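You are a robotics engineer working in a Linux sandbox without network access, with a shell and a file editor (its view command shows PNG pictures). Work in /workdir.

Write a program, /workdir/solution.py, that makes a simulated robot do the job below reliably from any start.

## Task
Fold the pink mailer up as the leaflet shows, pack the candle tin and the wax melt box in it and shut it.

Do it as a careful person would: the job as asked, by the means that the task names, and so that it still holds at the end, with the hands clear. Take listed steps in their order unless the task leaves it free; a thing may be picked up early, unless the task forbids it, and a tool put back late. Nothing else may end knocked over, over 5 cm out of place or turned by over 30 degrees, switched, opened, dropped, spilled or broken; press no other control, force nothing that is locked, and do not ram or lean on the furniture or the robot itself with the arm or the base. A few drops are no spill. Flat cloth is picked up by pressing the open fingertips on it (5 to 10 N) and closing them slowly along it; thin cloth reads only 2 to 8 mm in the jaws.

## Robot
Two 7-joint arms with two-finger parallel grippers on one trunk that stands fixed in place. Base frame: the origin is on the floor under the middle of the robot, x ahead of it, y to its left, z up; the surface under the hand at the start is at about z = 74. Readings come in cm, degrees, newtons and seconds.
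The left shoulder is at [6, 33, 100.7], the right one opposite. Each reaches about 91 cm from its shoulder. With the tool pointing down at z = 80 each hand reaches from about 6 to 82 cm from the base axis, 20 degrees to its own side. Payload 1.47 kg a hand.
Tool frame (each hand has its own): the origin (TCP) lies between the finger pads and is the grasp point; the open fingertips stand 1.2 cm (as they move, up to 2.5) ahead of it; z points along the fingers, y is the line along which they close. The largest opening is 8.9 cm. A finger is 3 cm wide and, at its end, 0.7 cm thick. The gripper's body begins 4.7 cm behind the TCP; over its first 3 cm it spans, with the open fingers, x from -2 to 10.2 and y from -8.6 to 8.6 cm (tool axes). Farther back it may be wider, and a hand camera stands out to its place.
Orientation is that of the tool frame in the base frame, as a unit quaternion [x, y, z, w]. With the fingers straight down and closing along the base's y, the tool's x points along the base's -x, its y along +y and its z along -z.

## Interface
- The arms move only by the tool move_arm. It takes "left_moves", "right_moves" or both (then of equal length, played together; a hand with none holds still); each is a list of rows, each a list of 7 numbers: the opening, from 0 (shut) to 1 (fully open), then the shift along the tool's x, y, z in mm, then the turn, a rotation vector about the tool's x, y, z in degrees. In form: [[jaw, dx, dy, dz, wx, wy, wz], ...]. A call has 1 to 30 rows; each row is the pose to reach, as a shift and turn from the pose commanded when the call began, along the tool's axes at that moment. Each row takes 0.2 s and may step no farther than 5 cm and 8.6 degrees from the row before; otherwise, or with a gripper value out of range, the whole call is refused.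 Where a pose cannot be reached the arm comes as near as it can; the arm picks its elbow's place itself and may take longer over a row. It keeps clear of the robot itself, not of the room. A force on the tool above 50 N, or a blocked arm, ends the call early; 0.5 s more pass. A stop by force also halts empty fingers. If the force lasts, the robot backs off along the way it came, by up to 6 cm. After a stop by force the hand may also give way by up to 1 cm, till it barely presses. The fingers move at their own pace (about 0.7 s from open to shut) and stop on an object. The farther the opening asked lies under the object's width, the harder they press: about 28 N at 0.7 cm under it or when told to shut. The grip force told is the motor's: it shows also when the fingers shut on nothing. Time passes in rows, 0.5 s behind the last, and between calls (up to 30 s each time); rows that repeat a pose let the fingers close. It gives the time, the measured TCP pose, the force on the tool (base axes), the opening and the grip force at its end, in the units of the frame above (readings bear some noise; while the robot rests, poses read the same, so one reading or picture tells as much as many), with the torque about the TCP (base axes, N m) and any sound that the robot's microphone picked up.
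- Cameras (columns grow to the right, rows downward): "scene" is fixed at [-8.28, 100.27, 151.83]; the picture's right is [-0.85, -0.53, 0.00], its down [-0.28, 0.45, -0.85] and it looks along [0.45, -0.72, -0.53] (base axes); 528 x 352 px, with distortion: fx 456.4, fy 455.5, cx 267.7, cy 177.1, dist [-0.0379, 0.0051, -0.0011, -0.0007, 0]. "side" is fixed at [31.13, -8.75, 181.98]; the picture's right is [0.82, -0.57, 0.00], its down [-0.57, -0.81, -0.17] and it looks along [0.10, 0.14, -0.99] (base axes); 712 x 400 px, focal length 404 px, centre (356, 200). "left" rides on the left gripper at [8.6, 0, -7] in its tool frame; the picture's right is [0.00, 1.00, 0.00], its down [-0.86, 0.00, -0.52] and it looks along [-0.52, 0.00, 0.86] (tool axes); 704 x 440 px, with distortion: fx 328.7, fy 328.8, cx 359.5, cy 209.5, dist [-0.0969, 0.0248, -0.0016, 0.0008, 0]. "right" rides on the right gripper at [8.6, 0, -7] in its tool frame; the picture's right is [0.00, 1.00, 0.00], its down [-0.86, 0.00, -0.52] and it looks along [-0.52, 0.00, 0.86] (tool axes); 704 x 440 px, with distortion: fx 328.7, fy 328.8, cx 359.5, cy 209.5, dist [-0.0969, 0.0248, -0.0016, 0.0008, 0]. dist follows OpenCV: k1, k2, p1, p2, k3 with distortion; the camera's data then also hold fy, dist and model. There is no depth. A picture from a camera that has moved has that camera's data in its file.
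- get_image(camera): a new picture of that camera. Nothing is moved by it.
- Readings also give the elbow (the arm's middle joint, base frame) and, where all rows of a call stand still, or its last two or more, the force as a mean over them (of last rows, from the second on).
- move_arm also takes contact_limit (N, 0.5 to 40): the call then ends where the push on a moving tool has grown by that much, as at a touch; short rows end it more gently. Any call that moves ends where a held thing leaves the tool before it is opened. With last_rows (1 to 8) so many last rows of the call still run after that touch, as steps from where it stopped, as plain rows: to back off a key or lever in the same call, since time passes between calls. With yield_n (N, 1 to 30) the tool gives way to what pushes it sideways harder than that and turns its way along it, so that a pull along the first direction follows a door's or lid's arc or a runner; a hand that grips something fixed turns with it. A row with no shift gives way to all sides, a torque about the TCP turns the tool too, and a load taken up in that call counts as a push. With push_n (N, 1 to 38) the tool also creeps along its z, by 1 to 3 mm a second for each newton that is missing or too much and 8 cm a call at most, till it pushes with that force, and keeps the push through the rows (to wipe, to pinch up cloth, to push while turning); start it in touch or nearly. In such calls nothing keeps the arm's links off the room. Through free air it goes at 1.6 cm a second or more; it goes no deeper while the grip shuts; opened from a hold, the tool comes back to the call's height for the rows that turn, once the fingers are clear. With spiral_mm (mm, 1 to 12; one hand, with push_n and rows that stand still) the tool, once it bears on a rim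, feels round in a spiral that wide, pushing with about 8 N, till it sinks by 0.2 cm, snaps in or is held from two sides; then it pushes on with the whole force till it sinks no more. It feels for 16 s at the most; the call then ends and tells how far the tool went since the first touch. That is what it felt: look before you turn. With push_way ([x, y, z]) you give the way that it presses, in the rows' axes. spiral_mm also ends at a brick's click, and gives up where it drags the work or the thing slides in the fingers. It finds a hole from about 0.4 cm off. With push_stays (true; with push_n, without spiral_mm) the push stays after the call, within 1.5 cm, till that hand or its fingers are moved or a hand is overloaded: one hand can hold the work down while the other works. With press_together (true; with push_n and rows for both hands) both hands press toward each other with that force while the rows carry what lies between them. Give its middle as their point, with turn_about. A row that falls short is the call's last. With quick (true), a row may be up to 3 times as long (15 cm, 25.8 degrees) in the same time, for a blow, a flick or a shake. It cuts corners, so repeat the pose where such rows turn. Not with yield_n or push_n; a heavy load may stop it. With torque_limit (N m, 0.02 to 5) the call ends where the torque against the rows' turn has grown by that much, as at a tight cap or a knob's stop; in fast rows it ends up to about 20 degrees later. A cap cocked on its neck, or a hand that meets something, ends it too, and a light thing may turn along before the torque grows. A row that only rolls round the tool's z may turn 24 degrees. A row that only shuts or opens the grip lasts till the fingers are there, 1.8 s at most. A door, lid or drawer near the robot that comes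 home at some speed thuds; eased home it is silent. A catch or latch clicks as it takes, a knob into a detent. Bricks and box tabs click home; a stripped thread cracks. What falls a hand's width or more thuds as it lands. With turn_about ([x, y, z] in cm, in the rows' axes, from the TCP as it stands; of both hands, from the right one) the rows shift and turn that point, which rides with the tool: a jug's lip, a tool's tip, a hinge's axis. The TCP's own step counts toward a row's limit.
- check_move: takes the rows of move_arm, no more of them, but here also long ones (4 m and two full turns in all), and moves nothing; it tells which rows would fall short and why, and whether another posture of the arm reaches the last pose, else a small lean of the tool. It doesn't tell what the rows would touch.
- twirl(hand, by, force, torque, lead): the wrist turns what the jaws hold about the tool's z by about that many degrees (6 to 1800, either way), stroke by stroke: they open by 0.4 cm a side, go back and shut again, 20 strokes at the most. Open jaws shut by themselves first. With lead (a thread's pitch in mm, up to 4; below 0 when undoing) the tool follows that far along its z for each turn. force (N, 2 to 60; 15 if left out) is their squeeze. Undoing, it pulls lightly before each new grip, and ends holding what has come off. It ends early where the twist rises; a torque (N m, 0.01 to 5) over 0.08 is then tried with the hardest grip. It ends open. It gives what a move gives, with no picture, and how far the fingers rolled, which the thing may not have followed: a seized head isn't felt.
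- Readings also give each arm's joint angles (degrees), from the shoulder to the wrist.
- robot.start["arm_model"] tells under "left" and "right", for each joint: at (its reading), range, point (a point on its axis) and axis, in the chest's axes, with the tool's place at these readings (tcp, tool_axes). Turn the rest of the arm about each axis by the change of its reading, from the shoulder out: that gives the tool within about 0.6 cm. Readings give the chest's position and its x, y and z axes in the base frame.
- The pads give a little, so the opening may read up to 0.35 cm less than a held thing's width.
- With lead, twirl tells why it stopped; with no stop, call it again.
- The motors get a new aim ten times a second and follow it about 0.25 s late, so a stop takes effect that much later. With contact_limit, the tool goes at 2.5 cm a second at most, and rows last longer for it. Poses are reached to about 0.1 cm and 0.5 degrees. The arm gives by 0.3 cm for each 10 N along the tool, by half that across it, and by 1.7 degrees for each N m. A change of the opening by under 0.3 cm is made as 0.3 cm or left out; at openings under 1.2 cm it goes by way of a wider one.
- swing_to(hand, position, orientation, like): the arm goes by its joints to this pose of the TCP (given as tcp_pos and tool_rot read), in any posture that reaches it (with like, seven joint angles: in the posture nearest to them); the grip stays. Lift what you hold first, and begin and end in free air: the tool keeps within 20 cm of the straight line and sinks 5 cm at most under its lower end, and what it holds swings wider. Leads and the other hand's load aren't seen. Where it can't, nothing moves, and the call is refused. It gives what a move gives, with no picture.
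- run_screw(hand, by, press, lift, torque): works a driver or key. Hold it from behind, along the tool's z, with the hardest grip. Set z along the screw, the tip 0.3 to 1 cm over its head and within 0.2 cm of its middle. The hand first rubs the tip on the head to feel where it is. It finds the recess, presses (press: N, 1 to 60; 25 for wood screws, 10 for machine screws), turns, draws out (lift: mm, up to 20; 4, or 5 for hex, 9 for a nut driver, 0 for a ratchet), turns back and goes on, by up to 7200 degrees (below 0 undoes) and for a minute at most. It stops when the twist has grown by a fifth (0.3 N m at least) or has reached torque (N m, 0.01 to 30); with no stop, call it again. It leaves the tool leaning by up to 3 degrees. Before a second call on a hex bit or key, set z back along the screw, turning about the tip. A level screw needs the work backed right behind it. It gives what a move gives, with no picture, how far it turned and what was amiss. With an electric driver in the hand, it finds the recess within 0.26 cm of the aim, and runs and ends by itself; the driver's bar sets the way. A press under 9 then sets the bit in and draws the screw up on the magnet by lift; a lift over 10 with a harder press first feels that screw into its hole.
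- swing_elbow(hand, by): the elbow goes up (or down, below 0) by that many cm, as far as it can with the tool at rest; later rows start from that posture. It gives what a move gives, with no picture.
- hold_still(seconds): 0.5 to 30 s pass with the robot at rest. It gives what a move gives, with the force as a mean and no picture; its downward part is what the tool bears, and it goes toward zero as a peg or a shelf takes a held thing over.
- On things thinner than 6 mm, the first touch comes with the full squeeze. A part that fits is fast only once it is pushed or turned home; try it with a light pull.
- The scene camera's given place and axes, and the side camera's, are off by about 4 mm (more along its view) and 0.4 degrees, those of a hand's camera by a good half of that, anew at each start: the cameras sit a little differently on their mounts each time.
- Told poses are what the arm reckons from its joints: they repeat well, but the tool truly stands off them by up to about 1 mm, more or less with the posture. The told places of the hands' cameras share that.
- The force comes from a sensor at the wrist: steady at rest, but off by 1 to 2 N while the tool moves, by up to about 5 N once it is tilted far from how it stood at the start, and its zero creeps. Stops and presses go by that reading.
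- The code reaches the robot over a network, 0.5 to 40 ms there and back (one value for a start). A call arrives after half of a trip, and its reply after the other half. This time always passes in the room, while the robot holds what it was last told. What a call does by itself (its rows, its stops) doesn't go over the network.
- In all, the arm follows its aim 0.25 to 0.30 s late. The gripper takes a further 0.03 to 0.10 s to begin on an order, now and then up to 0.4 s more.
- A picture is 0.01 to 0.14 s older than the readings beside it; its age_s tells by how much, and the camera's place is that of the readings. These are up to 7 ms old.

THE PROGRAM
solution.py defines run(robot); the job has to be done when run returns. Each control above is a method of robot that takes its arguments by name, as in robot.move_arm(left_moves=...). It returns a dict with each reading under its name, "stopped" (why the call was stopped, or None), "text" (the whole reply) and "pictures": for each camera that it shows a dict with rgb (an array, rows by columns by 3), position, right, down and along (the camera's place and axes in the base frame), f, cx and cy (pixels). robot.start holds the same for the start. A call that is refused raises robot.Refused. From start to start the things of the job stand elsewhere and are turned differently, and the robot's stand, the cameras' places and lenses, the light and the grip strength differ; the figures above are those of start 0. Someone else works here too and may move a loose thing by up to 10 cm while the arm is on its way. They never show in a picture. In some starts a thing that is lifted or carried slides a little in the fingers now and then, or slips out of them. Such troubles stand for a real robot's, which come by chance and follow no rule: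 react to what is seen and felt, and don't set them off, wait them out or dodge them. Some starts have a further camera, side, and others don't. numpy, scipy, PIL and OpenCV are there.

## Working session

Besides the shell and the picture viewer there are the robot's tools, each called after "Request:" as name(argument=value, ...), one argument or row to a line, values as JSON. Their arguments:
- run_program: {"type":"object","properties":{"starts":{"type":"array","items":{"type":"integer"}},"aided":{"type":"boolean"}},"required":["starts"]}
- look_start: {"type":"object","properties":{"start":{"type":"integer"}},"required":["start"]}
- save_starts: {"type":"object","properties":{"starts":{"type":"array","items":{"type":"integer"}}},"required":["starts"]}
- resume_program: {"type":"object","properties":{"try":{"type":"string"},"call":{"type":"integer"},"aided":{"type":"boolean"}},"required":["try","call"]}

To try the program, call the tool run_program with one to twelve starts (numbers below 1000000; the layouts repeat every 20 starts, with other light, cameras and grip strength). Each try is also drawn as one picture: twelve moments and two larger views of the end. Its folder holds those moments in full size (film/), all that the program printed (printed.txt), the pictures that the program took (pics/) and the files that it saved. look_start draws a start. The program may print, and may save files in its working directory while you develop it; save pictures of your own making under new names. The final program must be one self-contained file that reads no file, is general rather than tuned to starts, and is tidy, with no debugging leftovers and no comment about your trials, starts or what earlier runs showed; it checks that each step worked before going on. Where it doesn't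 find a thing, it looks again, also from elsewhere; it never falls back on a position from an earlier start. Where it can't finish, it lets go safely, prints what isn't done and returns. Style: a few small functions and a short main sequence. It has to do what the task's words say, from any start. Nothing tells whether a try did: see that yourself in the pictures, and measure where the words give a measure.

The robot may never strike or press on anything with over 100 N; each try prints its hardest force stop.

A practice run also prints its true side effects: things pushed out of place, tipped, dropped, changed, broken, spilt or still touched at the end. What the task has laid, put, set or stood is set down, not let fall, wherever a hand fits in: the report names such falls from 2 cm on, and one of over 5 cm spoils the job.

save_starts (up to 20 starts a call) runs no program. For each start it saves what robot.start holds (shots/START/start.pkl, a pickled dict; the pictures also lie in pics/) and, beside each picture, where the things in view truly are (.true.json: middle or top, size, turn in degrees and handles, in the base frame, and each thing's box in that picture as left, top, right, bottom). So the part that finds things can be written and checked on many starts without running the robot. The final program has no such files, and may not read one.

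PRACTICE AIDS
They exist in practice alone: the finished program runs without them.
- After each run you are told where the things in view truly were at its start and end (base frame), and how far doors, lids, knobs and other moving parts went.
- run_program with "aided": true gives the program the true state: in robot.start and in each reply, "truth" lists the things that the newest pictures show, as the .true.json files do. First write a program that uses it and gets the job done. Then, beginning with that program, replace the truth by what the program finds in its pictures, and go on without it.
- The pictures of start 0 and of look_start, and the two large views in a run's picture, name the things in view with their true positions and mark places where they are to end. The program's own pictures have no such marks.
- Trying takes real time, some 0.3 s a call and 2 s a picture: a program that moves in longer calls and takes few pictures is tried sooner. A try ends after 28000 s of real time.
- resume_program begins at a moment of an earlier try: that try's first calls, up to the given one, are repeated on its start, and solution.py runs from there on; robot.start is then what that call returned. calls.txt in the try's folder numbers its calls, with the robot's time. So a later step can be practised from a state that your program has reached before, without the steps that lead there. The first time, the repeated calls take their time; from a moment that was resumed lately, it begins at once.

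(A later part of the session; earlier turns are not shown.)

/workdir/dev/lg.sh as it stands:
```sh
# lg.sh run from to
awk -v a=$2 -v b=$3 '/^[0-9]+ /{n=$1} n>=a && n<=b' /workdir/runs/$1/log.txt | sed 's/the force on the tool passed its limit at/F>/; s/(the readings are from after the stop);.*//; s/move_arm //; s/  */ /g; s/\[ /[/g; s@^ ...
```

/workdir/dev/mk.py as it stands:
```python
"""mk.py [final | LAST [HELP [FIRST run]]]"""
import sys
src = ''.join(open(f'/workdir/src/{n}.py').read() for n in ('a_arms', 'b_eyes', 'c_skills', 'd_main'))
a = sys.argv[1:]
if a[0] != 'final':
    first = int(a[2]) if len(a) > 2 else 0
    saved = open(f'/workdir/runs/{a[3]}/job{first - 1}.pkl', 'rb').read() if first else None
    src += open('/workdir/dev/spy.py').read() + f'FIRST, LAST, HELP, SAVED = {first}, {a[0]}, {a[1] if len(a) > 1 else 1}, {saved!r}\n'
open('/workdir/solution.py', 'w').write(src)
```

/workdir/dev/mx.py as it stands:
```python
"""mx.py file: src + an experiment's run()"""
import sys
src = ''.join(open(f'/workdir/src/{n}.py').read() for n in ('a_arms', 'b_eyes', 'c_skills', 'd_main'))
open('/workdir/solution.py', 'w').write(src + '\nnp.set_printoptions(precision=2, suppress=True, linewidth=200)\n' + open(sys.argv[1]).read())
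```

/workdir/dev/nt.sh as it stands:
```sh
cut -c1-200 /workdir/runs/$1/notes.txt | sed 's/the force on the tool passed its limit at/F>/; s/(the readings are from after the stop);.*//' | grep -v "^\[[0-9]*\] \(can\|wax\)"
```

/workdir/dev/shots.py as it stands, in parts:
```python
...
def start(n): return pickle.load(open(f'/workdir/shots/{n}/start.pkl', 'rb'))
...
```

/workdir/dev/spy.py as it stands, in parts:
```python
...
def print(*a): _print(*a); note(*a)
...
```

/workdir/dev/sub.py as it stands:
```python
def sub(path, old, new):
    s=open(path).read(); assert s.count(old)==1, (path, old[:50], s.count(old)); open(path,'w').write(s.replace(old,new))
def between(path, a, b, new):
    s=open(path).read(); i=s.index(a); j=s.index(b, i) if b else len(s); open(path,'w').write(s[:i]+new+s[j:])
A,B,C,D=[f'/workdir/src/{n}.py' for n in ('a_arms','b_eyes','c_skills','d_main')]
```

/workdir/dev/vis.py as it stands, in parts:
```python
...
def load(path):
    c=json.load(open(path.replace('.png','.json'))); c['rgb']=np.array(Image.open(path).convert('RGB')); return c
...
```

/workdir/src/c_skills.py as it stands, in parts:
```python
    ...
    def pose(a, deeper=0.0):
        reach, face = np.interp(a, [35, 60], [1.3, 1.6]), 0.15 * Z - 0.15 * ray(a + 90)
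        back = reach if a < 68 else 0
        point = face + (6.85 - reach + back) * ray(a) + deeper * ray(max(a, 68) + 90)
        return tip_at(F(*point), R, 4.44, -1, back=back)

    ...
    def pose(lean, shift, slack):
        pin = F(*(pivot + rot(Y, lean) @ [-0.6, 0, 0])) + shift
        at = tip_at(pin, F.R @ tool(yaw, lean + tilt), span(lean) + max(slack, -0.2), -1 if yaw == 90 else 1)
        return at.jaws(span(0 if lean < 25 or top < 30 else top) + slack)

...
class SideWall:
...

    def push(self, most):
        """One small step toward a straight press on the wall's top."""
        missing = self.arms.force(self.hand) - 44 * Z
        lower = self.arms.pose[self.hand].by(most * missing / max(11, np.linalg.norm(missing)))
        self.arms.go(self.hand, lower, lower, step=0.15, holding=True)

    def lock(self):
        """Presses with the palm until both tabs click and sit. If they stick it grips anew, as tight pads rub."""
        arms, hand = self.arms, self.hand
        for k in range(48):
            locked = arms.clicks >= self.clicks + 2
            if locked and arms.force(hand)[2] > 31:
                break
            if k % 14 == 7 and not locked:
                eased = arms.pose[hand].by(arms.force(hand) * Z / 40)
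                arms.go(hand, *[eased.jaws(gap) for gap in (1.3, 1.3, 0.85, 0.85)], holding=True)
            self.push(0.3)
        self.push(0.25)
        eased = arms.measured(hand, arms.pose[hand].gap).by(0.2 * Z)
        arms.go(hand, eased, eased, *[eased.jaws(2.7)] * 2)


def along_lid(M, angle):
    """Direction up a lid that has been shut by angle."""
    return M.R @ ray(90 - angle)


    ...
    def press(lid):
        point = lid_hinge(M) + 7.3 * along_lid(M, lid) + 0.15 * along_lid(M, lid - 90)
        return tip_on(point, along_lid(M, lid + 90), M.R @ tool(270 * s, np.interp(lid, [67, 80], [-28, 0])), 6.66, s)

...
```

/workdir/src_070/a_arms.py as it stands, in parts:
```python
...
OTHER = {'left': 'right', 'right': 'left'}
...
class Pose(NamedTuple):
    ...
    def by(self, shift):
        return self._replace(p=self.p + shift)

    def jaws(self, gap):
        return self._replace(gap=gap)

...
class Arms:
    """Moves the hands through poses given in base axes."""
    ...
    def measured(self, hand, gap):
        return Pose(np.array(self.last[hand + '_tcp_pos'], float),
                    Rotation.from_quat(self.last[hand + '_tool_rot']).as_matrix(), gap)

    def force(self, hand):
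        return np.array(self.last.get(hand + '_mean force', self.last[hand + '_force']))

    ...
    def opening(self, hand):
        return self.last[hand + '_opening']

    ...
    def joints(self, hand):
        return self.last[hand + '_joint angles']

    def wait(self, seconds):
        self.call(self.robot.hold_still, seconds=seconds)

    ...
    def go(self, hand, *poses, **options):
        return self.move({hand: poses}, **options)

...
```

```bash
cd /workdir && sh dev/lg.sh 072_start101 238 256 | grep -v "^ r"; echo; sh dev/lg.sh 072_start100 222 236 | grep -v "^ r"; grep -A2 "lock/push" runs/072_start101/log.txt | grep -E "^ +r" | head -14 | cut -c1-130
```

```text
239 face/swing t=577.0 
 l p=[39.37 32.23 100. ] F=[-0.8 -0.2 0.5] o=8.87 g=0.0 q=[23 -31 -25 138 -1 70 -148]
240 face/swing t=582.5 
241 fold_side_walls/clamp t=587.1 
242 fold_side_walls/lift t=593.7 
 l p=[41.91 24.47 84.14] F=[-0.5 0.3 1.7] o=6.44 g=0.6 q=[82 -63 -91 148 -41 45 -153]
243 fold_side_walls/lift t=594.9 
 l p=[41.88 21.85 83.52] F=[-0.6 0.3 1.8] o=6.44 g=0.7 q=[86 -61 -92 149 -42 41 -150]
244 fold_side_walls/lift t=597.6 
 l p=[41.93 20.25 82.36] F=[-0.7 -0.3 2.1] o=4.12 g=0.5 q=[98 -43 -88 147 -46 42 -134]
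245 fold_side_walls/roll t=601.0 
 l p=[41.1 21.12 79.23] F=[-2.2 1.3 11.2] o=0.97 g=8.4 q=[90 -6 -80 157 -79 9 -94]
246 lock/push t=602.2 
 l p=[41.14 21.15 78.91] F=[-2.3 1. 10.8] o=0.91 g=6.5 q=[91 -2 -81 157 -78 6 -94]
247 lock/push t=603.4 
 l p=[41.14 21.12 78.65] F=[-0.9 0.8 10.9] o=0.97 g=7.3 q=[91 2 -82 157 -76 2 -94]
248 lock/push t=604.6 
 l p=[41.15 21.11 78.41] F=[0.1 -1.1 10.9] o=0.97 g=7.4 q=[90 5 -81 157 -75 -1 -94]
249 lock/push t=605.8 
 l p=[41.14 21.13 78.18] F=[-1.8 1.6 18. ] o=0.97 g=6.5 q=[89 6 -79 158 -73 -2 -95]
250 lock/push t=607.0 
 l p=[41.11 21.14 78.02] F=[1.9 -1.3 20.5] o=0.97 g=8.4 q=[87 7 -77 158 -72 -3 -96]
251 lock/push t=608.1 heard: click, click
 l p=[41.12 21.13 77.93] F=[0.5 0.6 30. ] o=0.97 g=7.5 q=[84 7 -75 158 -72 -2 -96]
[251] push heard: click, click
252 lock/push t=609.3 
 l p=[41.12 21.13 77.89] F=[-1.4 0.6 34.9] o=0.97 g=7.8 q=[82 6 -72 157 -72 -2 -96]
253 lock/push t=610.4 stopped in row 3 (left hand): F> 58 N 
 l p=[40.82 21.11 77.83] F=[-0.1 -1.8 7.9] o=0.97 g=8.5 q=[81 5 -71 158 -70 0 -100]
[253] push stopped in row 3 (left hand): F> 58 N 
[253] Setback: stopped in row 3 (left hand): F> 58 N 
254 fold_side_walls/let_go t=611.6 
 l p=[41.1 21.19 78.28] F=[-0.93 0.07 0.03] o=2.53 g=0.0 q=[85 4 -75 158 -73 0 -97]
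255 look/withdraw t=614.8 
 l p=[39.39 32.1 99.98] F=[-0.73 -0.21 0.53] o=8.87 g=0.1 q=[64 -53 -52 136 -29 78 -121]
256 face/swing t=619.5 
 l p=[39.42 32.2 99.96] F=[-0.4 -0.4 0.1] o=8.87 g=0.2 q=[-7 -27 1 138 13 71 79]

222 fold_side_walls/lift t=553.2 
 l p=[41.88 24.5 84.18] F=[1.4 0.7 1. ] o=6.48 g=0.8 q=[82 -63 -90 148 -42 46 -153]
223 fold_side_walls/lift t=554.3 
 l p=[41.91 21.67 83.53] F=[0.5 0.1 1. ] o=6.48 g=0.8 q=[87 -62 -93 148 -43 41 -150]
224 fold_side_walls/lift t=556.5 
 l p=[41.89 20.09 82.34] F=[0.2 -0.1 1.9] o=4.2 g=0.5 q=[98 -44 -89 147 -46 42 -134]
225 fold_side_walls/roll t=559.9 
 l p=[41.1 21.04 79.23] F=[-2.2 4. 14.8] o=0.92 g=9.9 q=[92 -6 -82 157 -81 9 -93]
226 lock/push t=561.1 
 l p=[41.16 21.05 78.94] F=[-3.5 3.9 17.3] o=0.92 g=11.1 q=[94 -1 -85 157 -78 4 -93]
227 lock/push t=562.3 
 l p=[41.23 21.08 78.74] F=[-1.5 2.4 17.8] o=0.92 g=11.5 q=[93 2 -84 157 -74 1 -96]
228 lock/push t=563.5 
 l p=[41.24 21.03 78.52] F=[0.8 2.1 17.9] o=0.92 g=10.8 q=[92 5 -83 158 -73 -2 -97]
229 lock/push t=564.6 
 l p=[41.24 21.02 78.28] F=[1.1 1.9 18. ] o=0.92 g=11.3 q=[90 8 -81 158 -71 -4 -98]
230 lock/push t=565.8 
 l p=[41.26 21.05 78.13] F=[-1.6 1.3 24.9] o=0.95 g=11.7 q=[89 8 -79 158 -70 -4 -98]
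231 lock/push t=567.0 heard: click, click
 l p=[41.24 21.07 77.97] F=[-0.9 1.4 30.9] o=0.95 g=11.2 q=[87 9 -77 158 -69 -5 -99]
[231] push heard: click, click
232 lock/push t=568.2 
 l p=[41.24 21.08 77.94] F=[0.7 -0.5 35.5] o=0.95 g=11.9 q=[86 8 -76 158 -69 -5 -99]
233 lock/push t=569.4 
 l p=[41.26 21.08 77.85] F=[-0.8 1.1 41.1] o=0.95 g=12.3 q=[84 8 -74 158 -69 -4 -99]
234 fold_side_walls/lock t=570.9 
 l p=[41.27 21.04 78.03] F=[0.8 0.41 0.29] o=2.69 g=0.0 q=[85 7 -76 158 -69 -4 -100]
235 fold_side_walls t=572.3 
236 look/withdraw t=575.5 
 l p=[39.4 32.07 99.93] F=[0.09 0.09 0.14] o=8.87 g=0.1 q=[65 -54 -53 136 -30 79 -121]
   r p=[41.06  2.99 79.08] F=[ 0.4 -2.9  9.5] o=0.97 g=6.3 q=[ 167  -40 -113  127  -81   51  -73]
   r p=[41.1   3.   78.78] F=[ 1.  -2.7  8.7] o=0.91 g=6.0 q=[ 167  -40 -113  127  -82   51  -72]
   r p=[41.06  2.99 78.47] F=[-0.1 -3.4  9.2] o=0.91 g=5.9 q=[ 167  -41 -114  127  -82   51  -72]
   r p=[41.07  2.99 78.26] F=[ 0.9 -3.4 10.6] o=0.91 g=6.0 q=[ 168  -41 -114  127  -82   51  -72]
   r p=[41.06  3.   78.21] F=[-1.6 -4.7 15.8] o=0.91 g=5.4 q=[ 168  -41 -114  127  -82   51  -72]
   r p=[41.07  3.01 78.1 ] F=[-0.8 -5.8 21. ] o=0.91 g=6.2 q=[ 168  -41 -114  127  -82   51  -72]
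   r p=[41.06  3.01 78.07] F=[-1.6 -6.3 25.9] o=0.91 g=6.1 q=[ 168  -42 -114  127  -82   51  -72]
   r p=[41.05  3.02 78.05] F=[ 0.2 -3.1 17.4] o=0.97 g=2.3 q=[ 168  -42 -114  127  -82   51  -73]
   r p=[41.03  3.02 78.02] F=[-1.  -6.1 24.1] o=1.01 g=3.1 q=[ 168  -42 -114  127  -82   51  -73]
   r p=[41.03  3.04 77.99] F=[-2.2 -7.4 30.5] o=1.01 g=3.6 q=[ 167  -42 -114  127  -82   51  -73]
   r p=[41.03  3.04 77.97] F=[-1.  -4.5 33.1] o=1.04 g=3.8 q=[ 167  -42 -114  127  -82   51  -73]
   r p=[40.94  3.04 77.75] F=[-0.3 -2.2  3.3] o=0.97 g=1.8 q=[ 166  -44 -112  126  -82   53  -74]
   r p=[40.97  3.05 77.76] F=[-1.8 -4.6  9.3] o=0.97 g=2.9 q=[ 166  -44 -112  126  -82   53  -73]
   r p=[40.95  3.05 77.77] F=[ 0.2 -1.7  2.4] o=0.97 g=2.6 q=[ 166  -44 -112  126  -82   54  -73]
```

```bash
cd /workdir && cat > dev/x6.py <<'E'
def run(robot):
    arms = Arms(robot); out = open('o.txt', 'w', buffering=1)
    hand = 'left' if arms.force('left')[2] > 20 else 'right'
    other = OTHER[hand]
    arms.pose[hand] = arms.pose[hand].jaws(0.75)
    arms.pose[other] = arms.pose[other].jaws(0.5 if hand == 'left' else arms.opening(other))
    def truth():
        T = {t['name']: t for c in ('scene',) for t in robot.get_image(camera=c).get('truth', [])}
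        return [T.get(f'pink mailer {hand} {n}', {}).get('now') for n in ('outer wall', 'wall top', 'inner wall')]
    def show(tag):
        print(tag, arms.last['time'], np.array(arms.last[hand + '_tcp_pos']), arms.force(hand), arms.opening(hand), np.round(arms.joints(hand)), (arms.last['stopped'] or '')[:50], truth(), file=out)
    show('start')
    eased = arms.measured(hand, arms.pose[hand].gap).by(0.2 * Z)
    arms.go(hand, eased, eased, *[eased.jaws(2.7)] * 2); show('open')
    for n in (15, 22, 28, 33, 38):
        arms.go(hand, *[arms.pose[hand]] * 12, push_n=n, push_way=(-Z @ arms.pose[hand].R).tolist()); show(n)
    arms.go(hand, *[arms.measured(hand, 2.7).by(0.4 * Z)] * 3); show('off')
    arms.wait(10); show('later')
E
python3 dev/mx.py dev/x6.py
```

```text
(no output)
```

Request:
resume_program(
  try="072_start101",
  call=251,
  aided=true,
)

```text
start 101: the program crashed; ended at 618 s after 8 calls; force stops 1, the hardest at 56 N; side effects: mailer right side is still touched; mailer right inner is still touched; mailer left roll is still touched; picture: runs/073_start101/film.png
truly, at the start (base frame, cm): pink mailer middle [37.1, 20.9, 74.1], turned -58.0 degrees; candle tin middle [31.9, -3.4, 75.3], turned -163.0 degrees; pink mailer inside top [37.5, 21.1, 74.3], turned -58.0 degrees; wax melt box middle [61.8, 5.3, 75.0], turned -104.0 degrees; pink mailer left back ear middle [38.7, 35.4, 74.1], turned to 0.0 degrees (shut 90.0, open 0.0); pink mailer back wall middle [44.9, 25.7, 74.1], turned to -0.0 degrees (shut 90.0, open 0.0); pink mailer left lid wing middle [46.7, 39.5, 74.1], turned to 0.0 degrees (shut 90.0, open 0.0); pink mailer lid middle [52.4, 30.4, 74.1], turned to -0.0 degrees (shut 90.0, open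 0.0); pink mailer left outer wall middle [30.4, 31.7, 74.1], turned to -0.0 degrees (shut 90.0, open 0.0); pink mailer left wall top middle [28.4, 35.0, 74.1], turned to 0.0 degrees (shut 90.0, open 0.0); pink mailer right inner wall middle [47.8, 3.6, 74.1], turned to 0.0 degrees (shut 90.0, open 0.0); pink mailer left inner wall middle [26.4, 38.1, 74.1], turned to 0.0 degrees (shut 90.0, open 0.0); pink mailer tuck flap middle [59.7, 34.9, 74.1], turned to -0.0 degrees (shut 90.0, open 0.0); pink mailer right wall top middle [45.9, 6.8, 74.1], turned to 0.0 degrees (shut 90.0, open 0.0); pink mailer right back ear middle [50.8, 15.8, 74.1], turned to 0.0 degrees (shut 90.0, open 0.0); pink mailer right lid wing middle [58.1, 21.2, 74.1], turned to 0.0 degrees (shut 90.0, open 0.0)
truly, at the end (base frame, cm): pink mailer middle [41.4, 12.0, 74.1], turned -90.0 degrees; candle tin middle [57.3, -12.0, 75.3], turned -142.0 degrees; pink mailer inside top [41.8, 12.0, 74.3], turned -90.0 degrees; wax melt box middle [66.3, -19.0, 75.0], turned -21.0 degrees; pink mailer right wall top middle [41.5, 3.0, 81.0], turned to 91.9 degrees (shut 90.0, open 0.0); pink mailer left outer wall middle [41.3, 21.3, 77.6], turned to 90.2 degrees (shut 90.0, open 0.0); pink mailer left inner wall middle [41.4, 20.6, 77.6], turned to 85.7 degrees (shut 90.0, open 0.0); pink mailer left front ear middle [38.2, 21.0, 77.4], turned to 89.8 degrees (shut 90.0, open 0.0); pink mailer right inner wall middle [41.5, 3.3, 77.6], turned to 88.5 degrees (shut 90.0, open 0.0); pink mailer right outer wall middle [41.5, 2.7, 77.6], turned to 89.9 degrees (shut 90.0, open 0.0); pink mailer left wall top middle [41.4, 21.0, 81.0], turned to 93.7 degrees (shut 90.0, open 0.0); pink mailer right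 front ear middle [38.4, 3.0, 77.4], turned to 89.5 degrees (shut 90.0, open 0.0); pink mailer right back ear middle [44.6, 3.0, 77.5], turned to 89.5 degrees (shut 90.0, open 0.0); pink mailer left back ear middle [44.5, 21.0, 77.5], turned to 89.8 degrees (shut 90.0, open 0.0); pink mailer right lid wing middle [47.4, 1.3, 86.5], turned to -0.1 degrees (shut 90.0, open 0.0); pink mailer front wall middle [35.8, 12.0, 77.6], turned to 90.5 degrees (shut 90.0, open 0.0)
truly, parts that move: pink mailer left back ear turns from 90 (shut) to 0 (open) degrees: 0 at the start, -1.3 to 147.4 on the way, 89.8 at the end; pink mailer back wall turns from 90 (shut) to 0 (open) degrees: -0 at the start, -0 to 136.3 on the way, 88.3 at the end; pink mailer left lid wing turns from 90 (shut) to 0 (open) degrees: 0 at the start, -1.8 to 0.2 on the way, -1.4 at the end; pink mailer lid turns from 90 (shut) to 0 (open) degrees: -0 at the start, -3.4 to 7.6 on the way, -1.3 at the end; pink mailer left outer wall turns from 90 (shut) to 0 (open) degrees: -0 at the start, -0.1 to 90.4 on the way, 90.2 at the end; pink mailer left wall top turns from 90 (shut) to 0 (open) degrees: 0 at the start, -1 to 93.7 on the way, 93.7 at the end; pink mailer right inner wall turns from 90 (shut) to 0 (open) degrees: 0 at the start, 0 to 123.1 on the way, 88.5 at the end; pink mailer left inner wall turns from 90 (shut) to 0 (open) degrees: 0 at the start, 0 to 121.3 on the way, 85.7 at the end
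Traceback (most recent call last):
  File "solution.py", line 1278, in run
    arms.go(hand, *[arms.pose[hand]] * 12, push_n=n, push_way=(-Z @ arms.pose[hand].R).tolist()); show(n)
    ~~~~~~~^^^^^^^^^^^^^^^^^^^^^^^^^^^^^^^^^^^^^^^^^^^^^^^^^^^^^^^^^^^^^^^^^^^^^^^^^^^^^^^^^^^^^
  File "solution.py", line 169, in go
    return self.move({hand: poses}, **options)
           ~~~~~~~~~^^^^^^^^^^^^^^^^^^^^^^^^^^
  File "solution.py", line 189, in move
    raise Trouble(why)
<run_path>.Trouble: stopped in row 9 (left hand): the force on the tool passed its limit at 56 N (the readings are from after the stop); the commanded pose is now the measured one
```

```bash
cd /workdir && cat runs/$(ls runs | tail -1)/o.txt
```

```text
start 608.1 [41.11 21.14 77.95] [ 0.5  0.6 30. ] 0.97 [ 84.   7. -75. 158. -72.  -2. -96.]  [89.7, 81.9, 98.5]
open 609.8 [40.92 21.13 77.88] [ 5.99 -1.79 16.78] 2.68 [ 82.   5. -72. 158. -70.  -1. -99.]  [89.7, 82.2, 98.1]
15 612.8 [40.88 21.14 77.88] [ 5.58 -2.75 15.1 ] 2.68 [ 82.   5. -72. 158. -70.  -1. -99.]  [89.7, 82.2, 98.1]
22 615.8 [40.87 21.14 77.84] [ 3.62 -2.11 21.29] 2.68 [ 80.   5. -70. 158. -70.  -1. -98.]  [89.6, 85.6, 94.8]
```

```bash
cd /workdir && python3 - <<'E'
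exec(open('dev/sub.py').read())
s = open(C).read()
a = s.index('    def push(self, most):'); b = s.index('def along_lid')
s = s[:a] + '''    def lock(self):
        """Presses with the palm until both tabs click, then seats the wall with the jaws open."""
        arms, hand = self.arms, self.hand
        for k in range(48):
            if arms.clicks >= self.clicks + 2:
                break
            if k % 14 == 7:     # tight pads rub, so a wall that sticks is gripped anew, loosely
                eased = arms.pose[hand].by(arms.force(hand) * Z / 40)
                arms.go(hand, *[eased.jaws(gap) for gap in (1.3, 1.3, 0.85, 0.85)], holding=True)
            missing = arms.force(hand) - 44 * Z
            lower = arms.pose[hand].by(0.3 * missing / max(11, np.linalg.norm(missing)))
            arms.go(hand, lower, lower, step=0.15, holding=True)
        eased = arms.measured(hand, arms.pose[hand].gap).by(0.2 * Z)
        arms.go(hand, eased, eased, *[eased.jaws(2.7)] * 2)
        arms.press(hand, 22)


''' + s[b:]
open(C, 'w').write(s)
E
python3 dev/mk.py 6 0
```

```text
(no output)
```

Request:
run_program(
  starts=[101,100,75,103],
  aided=true,
)

```text
start 101: the program ran to its end; ended at 645 s after 266 calls; force stops 1, the hardest at 50 N; side effects: none; picture: runs/074_start101/film.png
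truly, at the start (base frame, cm): pink mailer middle [37.1, 20.9, 74.1], turned -58.0 degrees; candle tin middle [31.9, -3.4, 75.3], turned -163.0 degrees; pink mailer inside top [37.5, 21.1, 74.3], turned -58.0 degrees; wax melt box middle [61.8, 5.3, 75.0], turned -104.0 degrees; pink mailer left back ear middle [38.7, 35.4, 74.1], turned to 0.0 degrees (shut 90.0, open 0.0); pink mailer back wall middle [44.9, 25.7, 74.1], turned to -0.0 degrees (shut 90.0, open 0.0); pink mailer left lid wing middle [46.7, 39.5, 74.1], turned to 0.0 degrees (shut 90.0, open 0.0); pink mailer lid middle [52.4, 30.4, 74.1], turned to -0.0 degrees (shut 90.0, open 0.0); pink mailer left outer wall middle [30.4, 31.7, 74.1], turned to -0.0 degrees (shut 90.0, open 0.0); pink mailer left wall top middle [28.4, 35.0, 74.1], turned to 0.0 degrees (shut 90.0, open 0.0); pink mailer right inner wall middle [47.8, 3.6, 74.1], turned to 0.0 degrees (shut 90.0, open 0.0); pink mailer left inner wall middle [26.4, 38.1, 74.1], turned to 0.0 degrees (shut 90.0, open 0.0); pink mailer tuck flap middle [59.7, 34.9, 74.1], turned to -0.0 degrees (shut 90.0, open 0.0); pink mailer right wall top middle [45.9, 6.8, 74.1], turned to 0.0 degrees (shut 90.0, open 0.0); pink mailer right back ear middle [50.8, 15.8, 74.1], turned to 0.0 degrees (shut 90.0, open 0.0); pink mailer right lid wing middle [58.1, 21.2, 74.1], turned to 0.0 degrees (shut 90.0, open 0.0)
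truly, at the end (base frame, cm): pink mailer middle [41.1, 12.1, 74.1], turned -89.0 degrees; candle tin middle [57.2, -11.9, 75.3], turned -142.0 degrees; pink mailer inside top [41.5, 12.1, 74.3], turned -89.0 degrees; wax melt box middle [66.2, -18.9, 75.0], turned -20.0 degrees; pink mailer left lid wing middle [46.7, 23.0, 86.5], turned to -0.3 degrees (shut 90.0, open 0.0); pink mailer right lid wing middle [47.2, 1.4, 86.5], turned to 0.1 degrees (shut 90.0, open 0.0); pink mailer right wall top middle [41.3, 3.1, 81.1], turned to 89.2 degrees (shut 90.0, open 0.0); pink mailer left wall top middle [40.9, 21.1, 81.1], turned to 83.4 degrees (shut 90.0, open 0.0); pink mailer tuck flap middle [47.0, 12.2, 95.1], turned to 2.0 degrees (shut 90.0, open 0.0); pink mailer right outer wall middle [41.3, 2.7, 77.6], turned to 89.6 degrees (shut 90.0, open 0.0); pink mailer left outer wall middle [40.9, 21.4, 77.6], turned to 89.6 degrees (shut 90.0, open 0.0); pink mailer right front ear middle [38.2, 3.0, 77.4], turned to 89.5 degrees (shut 90.0, open 0.0); pink mailer left inner wall middle [40.9, 20.7, 77.7], turned to 96.0 degrees (shut 90.0, open 0.0); pink mailer right inner wall middle [41.3, 3.4, 77.7], turned to 90.2 degrees (shut 90.0, open 0.0); pink mailer left front ear middle [37.8, 21.0, 77.4], turned to 89.5 degrees (shut 90.0, open 0.0); pink mailer lid middle [46.9, 12.2, 86.5], turned to -0.5 degrees (shut 90.0, open 0.0)
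truly, parts that move: pink mailer left back ear turns from 90 (shut) to 0 (open) degrees: 0 at the start, -1.3 to 144.4 on the way, 89.5 at the end; pink mailer back wall turns from 90 (shut) to 0 (open) degrees: -0 at the start, -0 to 136.2 on the way, 89.1 at the end; pink mailer left lid wing turns from 90 (shut) to 0 (open) degrees: 0 at the start, -2.1 to 0.2 on the way, -0.3 at the end; pink mailer lid turns from 90 (shut) to 0 (open) degrees: -0 at the start, -2.7 to 6.2 on the way, -0.5 at the end; pink mailer left outer wall turns from 90 (shut) to 0 (open) degrees: -0 at the start, -0.1 to 90.4 on the way, 89.6 at the end; pink mailer left wall top turns from 90 (shut) to 0 (open) degrees: 0 at the start, -0.9 to 84.6 on the way, 83.4 at the end; pink mailer right inner wall turns from 90 (shut) to 0 (open) degrees: 0 at the start, 0 to 138.1 on the way, 90.2 at the end; pink mailer left inner wall turns from 90 (shut) to 0 (open) degrees: 0 at the start, 0 to 120.8 on the way, 96 at the end
Setback: stopped in row 18 (right hand): the force on the tool passed its limit at 50 N (the readings are from after the stop); the commanded pose is now the measured one
The mailer is folded, packed and shut.

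start 100: the program ran to its end; ended at 580 s after 235 calls; force stops 0; side effects: none; picture: runs/074_start100/film.png
truly, at the start (base frame, cm): pink mailer middle [34.8, 12.0, 74.1], turned -102.0 degrees; candle tin middle [42.7, -19.0, 75.3], turned -169.0 degrees; pink mailer inside top [35.2, 11.9, 74.3], turned -102.0 degrees; wax melt box middle [35.8, -30.7, 75.0], turned -170.0 degrees; pink mailer left lid wing middle [54.6, 18.8, 74.1], turned to 0.0 degrees (shut 90.0, open 0.0); pink mailer left back ear middle [45.9, 21.4, 74.1], turned to 0.0 degrees (shut 90.0, open 0.0); pink mailer tuck flap middle [60.8, 6.4, 74.1], turned to -0.0 degrees (shut 90.0, open 0.0); leaflet middle [84.0, 10.9, 87.3], turned -87.0 degrees; pink mailer lid middle [52.4, 8.2, 74.1], turned to -0.0 degrees (shut 90.0, open 0.0); pink mailer back wall middle [43.7, 10.1, 74.1], turned to -0.0 degrees (shut 90.0, open 0.0); pink mailer left wall top middle [38.2, 28.2, 74.1], turned to 0.0 degrees (shut 90.0, open 0.0); pink mailer left inner wall middle [39.0, 31.9, 74.1], turned to 0.0 degrees (shut 90.0, open 0.0); pink mailer left outer wall middle [37.5, 24.5, 74.1], turned to -0.0 degrees (shut 90.0, open 0.0); pink mailer right inner wall middle [30.5, -7.8, 74.1], turned to 0.0 degrees (shut 90.0, open 0.0); pink mailer right back ear middle [41.1, -1.1, 74.1], turned to 0.0 degrees (shut 90.0, open 0.0); pink mailer right lid wing middle [50.1, -2.3, 74.1], turned to 0.0 degrees (shut 90.0, open 0.0)
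truly, at the end (base frame, cm): pink mailer middle [41.3, 11.8, 74.1], turned -89.0 degrees; candle tin middle [57.3, -12.0, 75.3], turned -121.0 degrees; pink mailer inside top [41.7, 11.8, 74.3], turned -89.0 degrees; wax melt box middle [35.8, -30.7, 75.0], turned -170.0 degrees; pink mailer left lid wing middle [47.0, 22.6, 86.5], turned to -1.3 degrees (shut 90.0, open 0.0); pink mailer right lid wing middle [47.3, 1.1, 86.5], turned to 0.2 degrees (shut 90.0, open 0.0); pink mailer left wall top middle [41.1, 20.8, 81.1], turned to 86.6 degrees (shut 90.0, open 0.0); pink mailer tuck flap middle [47.3, 11.9, 95.1], turned to 1.8 degrees (shut 90.0, open 0.0); pink mailer right wall top middle [41.4, 2.7, 81.1], turned to 85.5 degrees (shut 90.0, open 0.0); pink mailer left outer wall middle [41.1, 21.1, 77.6], turned to 89.6 degrees (shut 90.0, open 0.0); pink mailer right outer wall middle [41.4, 2.4, 77.6], turned to 89.6 degrees (shut 90.0, open 0.0); pink mailer left inner wall middle [41.1, 20.4, 77.7], turned to 92.8 degrees (shut 90.0, open 0.0); pink mailer left front ear middle [38.0, 20.7, 77.4], turned to 89.5 degrees (shut 90.0, open 0.0); pink mailer right inner wall middle [41.4, 3.1, 77.7], turned to 93.9 degrees (shut 90.0, open 0.0); pink mailer right front ear middle [38.3, 2.7, 77.4], turned to 89.5 degrees (shut 90.0, open 0.0); pink mailer lid middle [47.1, 11.9, 86.5], turned to -0.8 degrees (shut 90.0, open 0.0)
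truly, parts that move: pink mailer left lid wing turns from 90 (shut) to 0 (open) degrees: 0 at the start, -1.4 to 0.1 on the way, -1.3 at the end; pink mailer left back ear turns from 90 (shut) to 0 (open) degrees: 0 at the start, -1.3 to 149.3 on the way, 89.6 at the end; pink mailer tuck flap turns from 90 (shut) to 0 (open) degrees: -0 at the start, -37.6 to 72.2 on the way, 1.8 at the end; pink mailer lid turns from 90 (shut) to 0 (open) degrees: -0 at the start, -1.3 to 6.6 on the way, -0.8 at the end; pink mailer back wall turns from 90 (shut) to 0 (open) degrees: -0 at the start, -0 to 136.5 on the way, 88 at the end; pink mailer left wall top turns from 90 (shut) to 0 (open) degrees: 0 at the start, -1 to 87.8 on the way, 86.6 at the end; pink mailer left inner wall turns from 90 (shut) to 0 (open) degrees: 0 at the start, 0 to 123.9 on the way, 92.8 at the end; pink mailer left outer wall turns from 90 (shut) to 0 (open) degrees: -0 at the start, -0.1 to 90.4 on the way, 89.6 at the end
The mailer is folded, packed and shut.

start 75: the program ran to its end; ended at 600 s after 243 calls; force stops 0; side effects: none; picture: runs/074_start75/film.png
truly, at the start (base frame, cm): pink mailer middle [53.4, 21.4, 74.1], turned -86.0 degrees; candle tin middle [53.7, -14.2, 75.3], turned -74.0 degrees; pink mailer inside top [53.8, 21.4, 74.3], turned -86.0 degrees; wax melt box middle [66.2, -24.4, 75.0], turned 98.0 degrees; grooved post middle [50.1, -49.0, 80.8], turned -90.0 degrees; grooved post middle [54.6, -49.0, 80.8], turned -90.0 degrees; blue glass pane middle [52.8, -80.0, 79.6], turned -90.0 degrees; grooved post middle [59.1, -49.0, 80.8], turned -90.0 degrees; lantern foot middle [61.9, -63.0, 75.8], turned -90.0 degrees; pink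 mailer front wall middle [44.4, 20.7, 74.1], turned to 0.0 degrees (shut 90.0, open 0.0); grooved post middle [63.6, -49.0, 80.8], turned -90.0 degrees; pane holder middle [54.9, -80.0, 75.2], turned -90.0 degrees; post holder middle [56.9, -49.0, 75.2], turned -90.0 degrees; pink mailer right front ear middle [45.4, 9.2, 74.1], turned to -0.0 degrees (shut 90.0, open 0.0); pink mailer left front ear middle [43.6, 32.2, 74.1], turned to -0.0 degrees (shut 90.0, open 0.0); pink mailer right outer wall middle [54.4, 8.6, 74.1], turned to -0.0 degrees (shut 90.0, open 0.0)
truly, at the end (base frame, cm): pink mailer middle [46.3, 12.0, 74.1], turned -90.0 degrees; candle tin middle [65.6, -11.8, 75.3], turned -27.0 degrees; pink mailer inside top [46.7, 12.0, 74.3], turned -90.0 degrees; wax melt box middle [66.2, -24.4, 75.0], turned 98.0 degrees; pink mailer left lid wing middle [52.3, 22.8, 86.5], turned to -1.4 degrees (shut 90.0, open 0.0); pink mailer right lid wing middle [52.2, 1.2, 86.5], turned to 0.2 degrees (shut 90.0, open 0.0); pink mailer left wall top middle [46.3, 21.0, 81.1], turned to 83.6 degrees (shut 90.0, open 0.0); pink mailer tuck flap middle [52.3, 12.0, 95.1], turned to 2.3 degrees (shut 90.0, open 0.0); pink mailer right wall top middle [46.3, 3.0, 81.1], turned to 87.1 degrees (shut 90.0, open 0.0); pink mailer left outer wall middle [46.3, 21.4, 77.6], turned to 89.6 degrees (shut 90.0, open 0.0); pink mailer right outer wall middle [46.3, 2.7, 77.6], turned to 89.6 degrees (shut 90.0, open 0.0); pink mailer left inner wall middle [46.3, 20.7, 77.7], turned to 95.7 degrees (shut 90.0, open 0.0); pink mailer left front ear middle [43.2, 21.0, 77.4], turned to 89.5 degrees (shut 90.0, open 0.0); pink mailer right front ear middle [43.2, 3.0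, 77.4], turned to 89.5 degrees (shut 90.0, open 0.0); pink mailer right inner wall middle [46.3, 3.4, 77.7], turned to 92.3 degrees (shut 90.0, open 0.0); pink mailer lid middle [52.2, 12.0, 86.5], turned to -0.8 degrees (shut 90.0, open 0.0)
truly, parts that move: pink mailer front wall turns from 90 (shut) to 0 (open) degrees: 0 at the start, 0 to 135.5 on the way, 90.3 at the end; pink mailer right front ear turns from 90 (shut) to 0 (open) degrees: -0 at the start, -2 to 139.9 on the way, 89.5 at the end; pink mailer left front ear turns from 90 (shut) to 0 (open) degrees: -0 at the start, -2 to 152 on the way, 89.5 at the end; pink mailer right outer wall turns from 90 (shut) to 0 (open) degrees: -0 at the start, -3.6 to 90.4 on the way, 89.6 at the end; pink mailer left wall top turns from 90 (shut) to 0 (open) degrees: 0 at the start, -0.9 to 84.7 on the way, 83.6 at the end; pink mailer left outer wall turns from 90 (shut) to 0 (open) degrees: -0 at the start, -0.1 to 90.4 on the way, 89.6 at the end; pink mailer left inner wall turns from 90 (shut) to 0 (open) degrees: 0 at the start, 0 to 121.6 on the way, 95.7 at the end; pink mailer right inner wall turns from 90 (shut) to 0 (open) degrees: 0 at the start, 0 to 122.8 on the way, 92.3 at the end
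Setback: the edge slipped off the pad
Setback: the edge slipped off the pad
The mailer is folded, packed and shut.

start 103: the program ran to its end; ended at 612 s after 259 calls; force stops 0; side effects: none; picture: runs/074_start103/film.png
truly, at the start (base frame, cm): pink mailer middle [33.7, 13.6, 74.1], turned -107.0 degrees; candle tin middle [28.4, -18.4, 75.3], turned -98.0 degrees; pink mailer inside top [34.1, 13.5, 74.3], turned -107.0 degrees; wax melt box middle [37.5, -13.2, 75.0], turned -47.0 degrees; pink mailer left back ear middle [45.6, 22.1, 74.1], turned to 0.0 degrees (shut 90.0, open 0.0); pink mailer left outer wall middle [37.4, 25.9, 74.1], turned to -0.0 degrees (shut 90.0, open 0.0); pink mailer left wall top middle [38.5, 29.5, 74.1], turned to 0.0 degrees (shut 90.0, open 0.0); pink mailer left inner wall middle [39.5, 33.1, 74.1], turned to 0.0 degrees (shut 90.0, open 0.0); pink mailer left lid wing middle [54.1, 18.8, 74.1], turned to 0.0 degrees (shut 90.0, open 0.0); pink mailer back wall middle [42.5, 11.1, 74.1], turned to -0.0 degrees (shut 90.0, open 0.0); pink mailer right back ear middle [39.1, 0.1, 74.1], turned to 0.0 degrees (shut 90.0, open 0.0); pink mailer right inner wall middle [28.0, -5.8, 74.1], turned to 0.0 degrees (shut 90.0, open 0.0); pink mailer right wall top middle [29.0, -2.3, 74.1], turned to 0.0 degrees (shut 90.0, open 0.0); pink mailer left front ear middle [28.4, 27.2, 74.1], turned to -0.0 degrees (shut 90.0, open 0.0); pink mailer lid middle [51.0, 8.5, 74.1], turned to -0.0 degrees (shut 90.0, open 0.0); pink mailer right lid wing middle [48.0, -1.8, 74.1], turned to 0.0 degrees (shut 90.0, open 0.0)
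truly, at the end (base frame, cm): pink mailer middle [40.8, 12.0, 74.1], turned -89.0 degrees; candle tin middle [57.4, -12.0, 75.3], turned -61.0 degrees; pink mailer inside top [41.2, 12.0, 74.3], turned -89.0 degrees; wax melt box middle [58.3, -23.0, 75.0], turned -20.0 degrees; pink mailer left lid wing middle [46.5, 22.9, 86.5], turned to -1.4 degrees (shut 90.0, open 0.0); pink mailer right lid wing middle [46.9, 1.4, 86.5], turned to 0.1 degrees (shut 90.0, open 0.0); pink mailer tuck flap middle [46.7, 12.1, 95.1], turned to 3.5 degrees (shut 90.0, open 0.0); pink mailer left wall top middle [40.6, 21.0, 81.1], turned to 85.7 degrees (shut 90.0, open 0.0); pink mailer right wall top middle [41.0, 3.0, 81.1], turned to 86.6 degrees (shut 90.0, open 0.0); pink mailer left outer wall middle [40.6, 21.4, 77.6], turned to 89.6 degrees (shut 90.0, open 0.0); pink mailer right outer wall middle [41.1, 2.7, 77.6], turned to 89.6 degrees (shut 90.0, open 0.0); pink mailer left inner wall middle [40.7, 20.7, 77.7], turned to 93.7 degrees (shut 90.0, open 0.0); pink mailer right front ear middle [38.0, 2.9, 77.4], turned to 89.5 degrees (shut 90.0, open 0.0); pink mailer right inner wall middle [41.0, 3.4, 77.7], turned to 92.8 degrees (shut 90.0, open 0.0); pink mailer lid middle [46.7, 12.1, 86.5], turned to -0.7 degrees (shut 90.0, open 0.0); pink mailer left front ear middle [37.6, 21.0, 77.4], turned to 89.5 degrees (shut 90.0, open 0.0)
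truly, parts that move: pink mailer left back ear turns from 90 (shut) to 0 (open) degrees: 0 at the start, -1.4 to 148.5 on the way, 89.5 at the end; pink mailer left outer wall turns from 90 (shut) to 0 (open) degrees: -0 at the start, -0.1 to 90.4 on the way, 89.6 at the end; pink mailer left wall top turns from 90 (shut) to 0 (open) degrees: 0 at the start, -1 to 86.9 on the way, 85.7 at the end; pink mailer left inner wall turns from 90 (shut) to 0 (open) degrees: 0 at the start, 0 to 121.3 on the way, 93.7 at the end; pink mailer left lid wing turns from 90 (shut) to 0 (open) degrees: 0 at the start, -1.5 to 0.2 on the way, -1.4 at the end; pink mailer back wall turns from 90 (shut) to 0 (open) degrees: -0 at the start, -0 to 135.6 on the way, 87.7 at the end; pink mailer right back ear turns from 90 (shut) to 0 (open) degrees: 0 at the start, -1.4 to 137.5 on the way, 89.5 at the end; pink mailer right inner wall turns from 90 (shut) to 0 (open) degrees: 0 at the start, 0 to 124.6 on the way, 92.8 at the end
The mailer is folded, packed and shut.
```

```bash
cd /workdir && sh dev/nt.sh 074_start101 | sed -n 1,40p | cut -c1-150 | grep -B3 -A4 "F>"; n=$(grep -m1 "F>\|passed its limit" runs/074_start101/notes.txt | sed 's/\[\([0-9]*\)\].*/\1/'); sh dev/lg.sh 074_start101 $((n-5)) $((n+1)); sh dev/nt.sh 074_start75 | grep -B2 -A2 slipped | cut -c1-120
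```

```text
[158] == 4 done t=374 
[166] (41.3,11.9,0.0) e(0.0,0.2,0.2)
[182] (41.3,11.9,0.0) e(0.1,0.2,0.2) LFE=87/84 LBE=84/78
[188] bend_ear stopped in row 18 (right hand): F> 50 N 
[188] Setback: stopped in row 18 (right hand): F> 50 N 
[193] (41.5,12.0,0.8) e(0.1,0.1,0.4) RFE=-1/-2 RBE=-1/0
[208] (41.4,12.0,0.8) e(0.0,0.2,0.3) RFE=81/77 RBE=82/79
[208] == 5 done t=521 
[243] (41.4,11.9,0.3) e(0.0,0.2,0.4) ROW=90/89
183 face/swing t=450.9 
 r p=[39.44 -7.94 99.99] F=[-0.1 -0.2 -0.4] o=8.87 g=0.1 q=[36 -16 -3 130 11 60 -63]
184 fold_ears/hold t=454.1 
 l p=[41.33 17.11 77.67] F=[-0.5 -0.29 0.14] o=0.0 g=18.1 q=[2 6 19 149 24 23 90]
185 bear/feel t=455.7 stopped in row 6 (left hand): touch
 l p=[41.37 17.1 77.01] F=[-0.4 -0.2 0.8] o=0.0 g=15.9 q=[2 7 19 149 24 22 89]
186 press/bear t=456.9 
 l p=[41.37 17.09 76.96] F=[-5.89 0.57 14.55] o=0.0 g=16.3 q=[2 7 19 149 23 22 90]
187 hold/press t=457.9 
 l p=[41.35 17.1 76.96] F=[-1. 0.6 12.5] o=0.0 g=16.3 q=[2 7 19 149 24 21 90]
188 fold_ears/bend_ear t=461.9 stopped in row 18 (right hand): F> 50 N 
 r p=[50.89 -3.98 76.59] F=[-0.7 -0.3 0.6] o=0.0 g=0.5 q=[28 34 -14 121 92 61 -149]
[188] bend_ear stopped in row 18 (right hand): F> 50 N 
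[188] Setback: stopped in row 18 (right hand): F> 50 N 
189 fold_ears/let_go t=463.1 
 l p=[41.35 17.08 77.48] F=[-0.76 -0.39 0.17] o=1.48 g=0.0 q=[2 6 19 149 24 22 90]
 r p=[50.9 -3.98 77.11] F=[-0.41 -0.38 -0.46] o=0.0 g=0.0 q=[28 33 -14 121 92 61 -148]
[84] (41.6,16.6,0.0) e(-0.0,-0.0,-0.0) RIW=18/19
[84] == 3 done t=189 
[90] Setback: the edge slipped off the pad
[95] (41.9,16.5,0.2) e(-0.1,-0.0,-0.1)
[101] Setback: the edge slipped off the pad
[106] (41.7,16.3,0.2) e(0.0,0.1,0.1)
[118] (40.9,16.4,0.2) e(0.0,0.1,-0.1)
```

```bash
cd /workdir && sh dev/lg.sh 074_start101 194 204 | grep -v "^ l"; python3 - <<'E'
import pickle, glob
s = pickle.load(open(sorted(glob.glob('shots/*/start.pkl'))[0], 'rb'))
for h in ('left','right'):
    m = s['arm_model'][h]
    print(h, [j['range'] for j in (m['joints'] if isinstance(m, dict) and 'joints' in m else m)] if 1 else m)
E
for r in runs/070_start* runs/074_start*; do grep -A3 "bend_ear" $r/log.txt | grep "^   r" | head -1 | sed 's/.*p=/p=/' ; done | cut -c1-130; cat dev/kin.py | head -50
```

```text
194 face/swing t=476.0 
 r p=[39.98 -7.92 99.98] F=[-0.3 0. -0.1] o=8.87 g=0.0 q=[34 -15 -3 129 11 60 -65]
195 fold_ears/hold t=479.1 
196 bear/feel t=480.8 stopped in row 6 (left hand): touch
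197 press/bear t=482.0 
198 hold/press t=483.0 
199 fold_ears/bend_ear t=489.6 
 r p=[45.61 3. 78.63] F=[-0.9 -1.4 0.2] o=0.0 g=17.9 q=[38 24 -6 132 120 44 -153]
200 bend_ear/wait t=495.1 
 r p=[45.63 2.96 78.63] F=[-0.95 -1. 0.48] o=0.0 g=17.9 q=[38 24 -6 132 120 44 -153]
201 fold_ears/bend_ear t=498.1 
 r p=[46.12 -8.91 82.78] F=[-0.78 -0.39 -0.11] o=0.0 g=18.0 q=[25 16 -15 136 85 61 -146]
202 fold_ears/bend_ear t=504.2 
 r p=[38.25 2.82 78.48] F=[-0.2 -1.3 0.3] o=0.0 g=17.8 q=[35 25 -7 130 86 59 -151]
203 bend_ear/wait t=509.8 
 r p=[38.26 2.78 78.49] F=[-0.24 -1.37 0.11] o=0.0 g=17.7 q=[35 25 -7 130 86 59 -151]
204 fold_ears/bend_ear t=512.8 
 r p=[38.21 -9.03 82.6 ] F=[-0.75 -0.72 -0.13] o=0.0 g=17.7 q=[27 7 -14 148 84 59 -151]
p=[41.52  7.   76.86] F=[-0.8 -0.3 13.1] o=0.0 g=21.8 q=[ 40  26   7 123  13  23 125]
p=[41.32  7.05 76.97] F=[ 0.5  0.5 11. ] o=0.0 g=22.5 q=[ 39  25   8 123  12  23 126]
p=[41.22  7.08 77.09] F=[-0.6 -0.2 12.3] o=0.0 g=17.8 q=[ 39  25   8 123  12  24 125]
p=[41.41  6.97 76.96] F=[ 1.  -0.6 12.4] o=0.0 g=14.7 q=[ 39  26   8 123  12  23 126]
p=[41.2   7.12 77.01] F=[ 0.3  1.1 11.7] o=0.0 g=21.8 q=[ 40  25   7 123  13  23 125]
p=[41.3   7.   76.94] F=[-0.2  0.2 12.6] o=0.0 g=16.3 q=[ 39  25   8 123  12  23 126]
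p=[41.35  7.03 76.96] F=[ 0.2  1.  11.4] o=0.0 g=21.1 q=[ 39  26   8 122  12  24 125]
p=[41.35  7.08 76.94] F=[-1.1 -1.2 13.8] o=0.0 g=22.0 q=[ 39  26   8 122  12  24 126]
p=[41.48  6.98 76.9 ] F=[-0.8 -0.2 12.1] o=0.0 g=17.6 q=[ 40  26   7 123  13  23 125]
p=[41.24  7.09 76.93] F=[-0.1  0.7 11.8] o=0.0 g=21.7 q=[ 39  26   8 122  12  24 125]
p=[46.48  6.99 76.91] F=[ 0.5  0.1 11.5] o=0.0 g=22.3 q=[ 37  30   6 114  12  27 122]
p=[41.36  6.97 76.98] F=[-0.1  0.  13.1] o=0.0 g=20.9 q=[ 39  26   8 122  12  24 125]
p=[41.21  6.96 76.97] F=[-0.1  0.8 12.1] o=0.0 g=21.8 q=[ 41  25   6 123  14  23 124]
p=[41.41  7.18 77.03] F=[-0.3 -0.2 12.7] o=0.0 g=15.8 q=[ 40  26   8 122  12  23 125]
p=[41.34  7.05 76.95] F=[-0.7 -0.5 12.4] o=0.0 g=22.3 q=[ 39  26   8 123  11  23 126]
p=[46.57  7.01 76.88] F=[ 0.   0.8 12.7] o=0.0 g=21.9 q=[ 38  31   5 114  13  28 121]
import numpy as np, pickle
from scipy.spatial.transform import Rotation as Rot
S0 = pickle.load(open('/workdir/shots/9/start.pkl', 'rb'))
class Arm:
    def __init__(s, h):
        m = S0['arm_model'][h]; s.q0 = np.radians(m['at']); s.lim = np.radians(m['range']); c = np.array([0, 0, 100.7])
        s.p = np.array(m['point']) + c; s.a = np.array(m['axis']); s.tcp = np.array(m['tcp']) + c; s.R = np.array(m['tool_axes']).T
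    def fk(s, q):
        R = np.eye(3); t = np.zeros(3); P = []; A = []
        for i in range(7):
            P.append(R @ s.p[i] + t); A.append(R @ s.a[i])
            Q = Rot.from_rotvec(s.a[i] * (q[i] - s.q0[i])).as_matrix()
            t = t + R @ (s.p[i] - Q @ s.p[i]); R = R @ Q
        return R @ s.tcp + t, R @ s.R, np.array(P), np.array(A)
    def ik(s, p, R, q, it=60):
        q = q.copy()
        for k in range(it):
            t, Q, P, A = s.fk(q)
            e = np.r_[p - t, 20 * Rot.from_matrix(R @ Q.T).as_rotvec()]
            if np.linalg.norm(e) < 0.02: break
            J = np.vstack([np.cross(A, t - P).T, 20 * A.T]); e *= min(1, 8 / np.linalg.norm(e))
            for _ in range(3):
                d = J.T @ np.linalg.solve(J @ J.T + 1.0 * np.eye(6), e)
                bad = ((q + d < s.lim[:, 0]) | (q + d > s.lim[:, 1]))
                if not bad.any(): break
                J = J * ~bad
            q = np.clip(q + d, s.lim[:, 0], s.lim[:, 1])
        t, Q, P, A = s.fk(q)
        return q, np.linalg.norm(np.r_[p - t, 20 * Rot.from_matrix(R @ Q.T).as_rotvec()])
if __name__ == '__main__':
    for h in ('left', 'right'):
        a = Arm(h); q = a.q0.copy()
        best = max((np.linalg.norm(a.fk(np.r_[q[:3], np.radians(e), q[4:]])[2][4] - a.p[0]), e) for e in range(-3, 60))
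        print(h, 'max', best, 'min', np.linalg.norm(a.fk(np.r_[q[:3], np.radians(181), q[4:]])[2][4] - a.p[0]))
    print(Arm('left').fk(np.radians([43,-51,-3,181,-27,38,-26]))[:3], Arm('right').fk(np.radians([45,74,-28,22,48,118,-144]))[:3])Traceback (most recent call last):
  File "<stdin>", line 5, in <module>
TypeError: string indices must be integers, not 'str'
```

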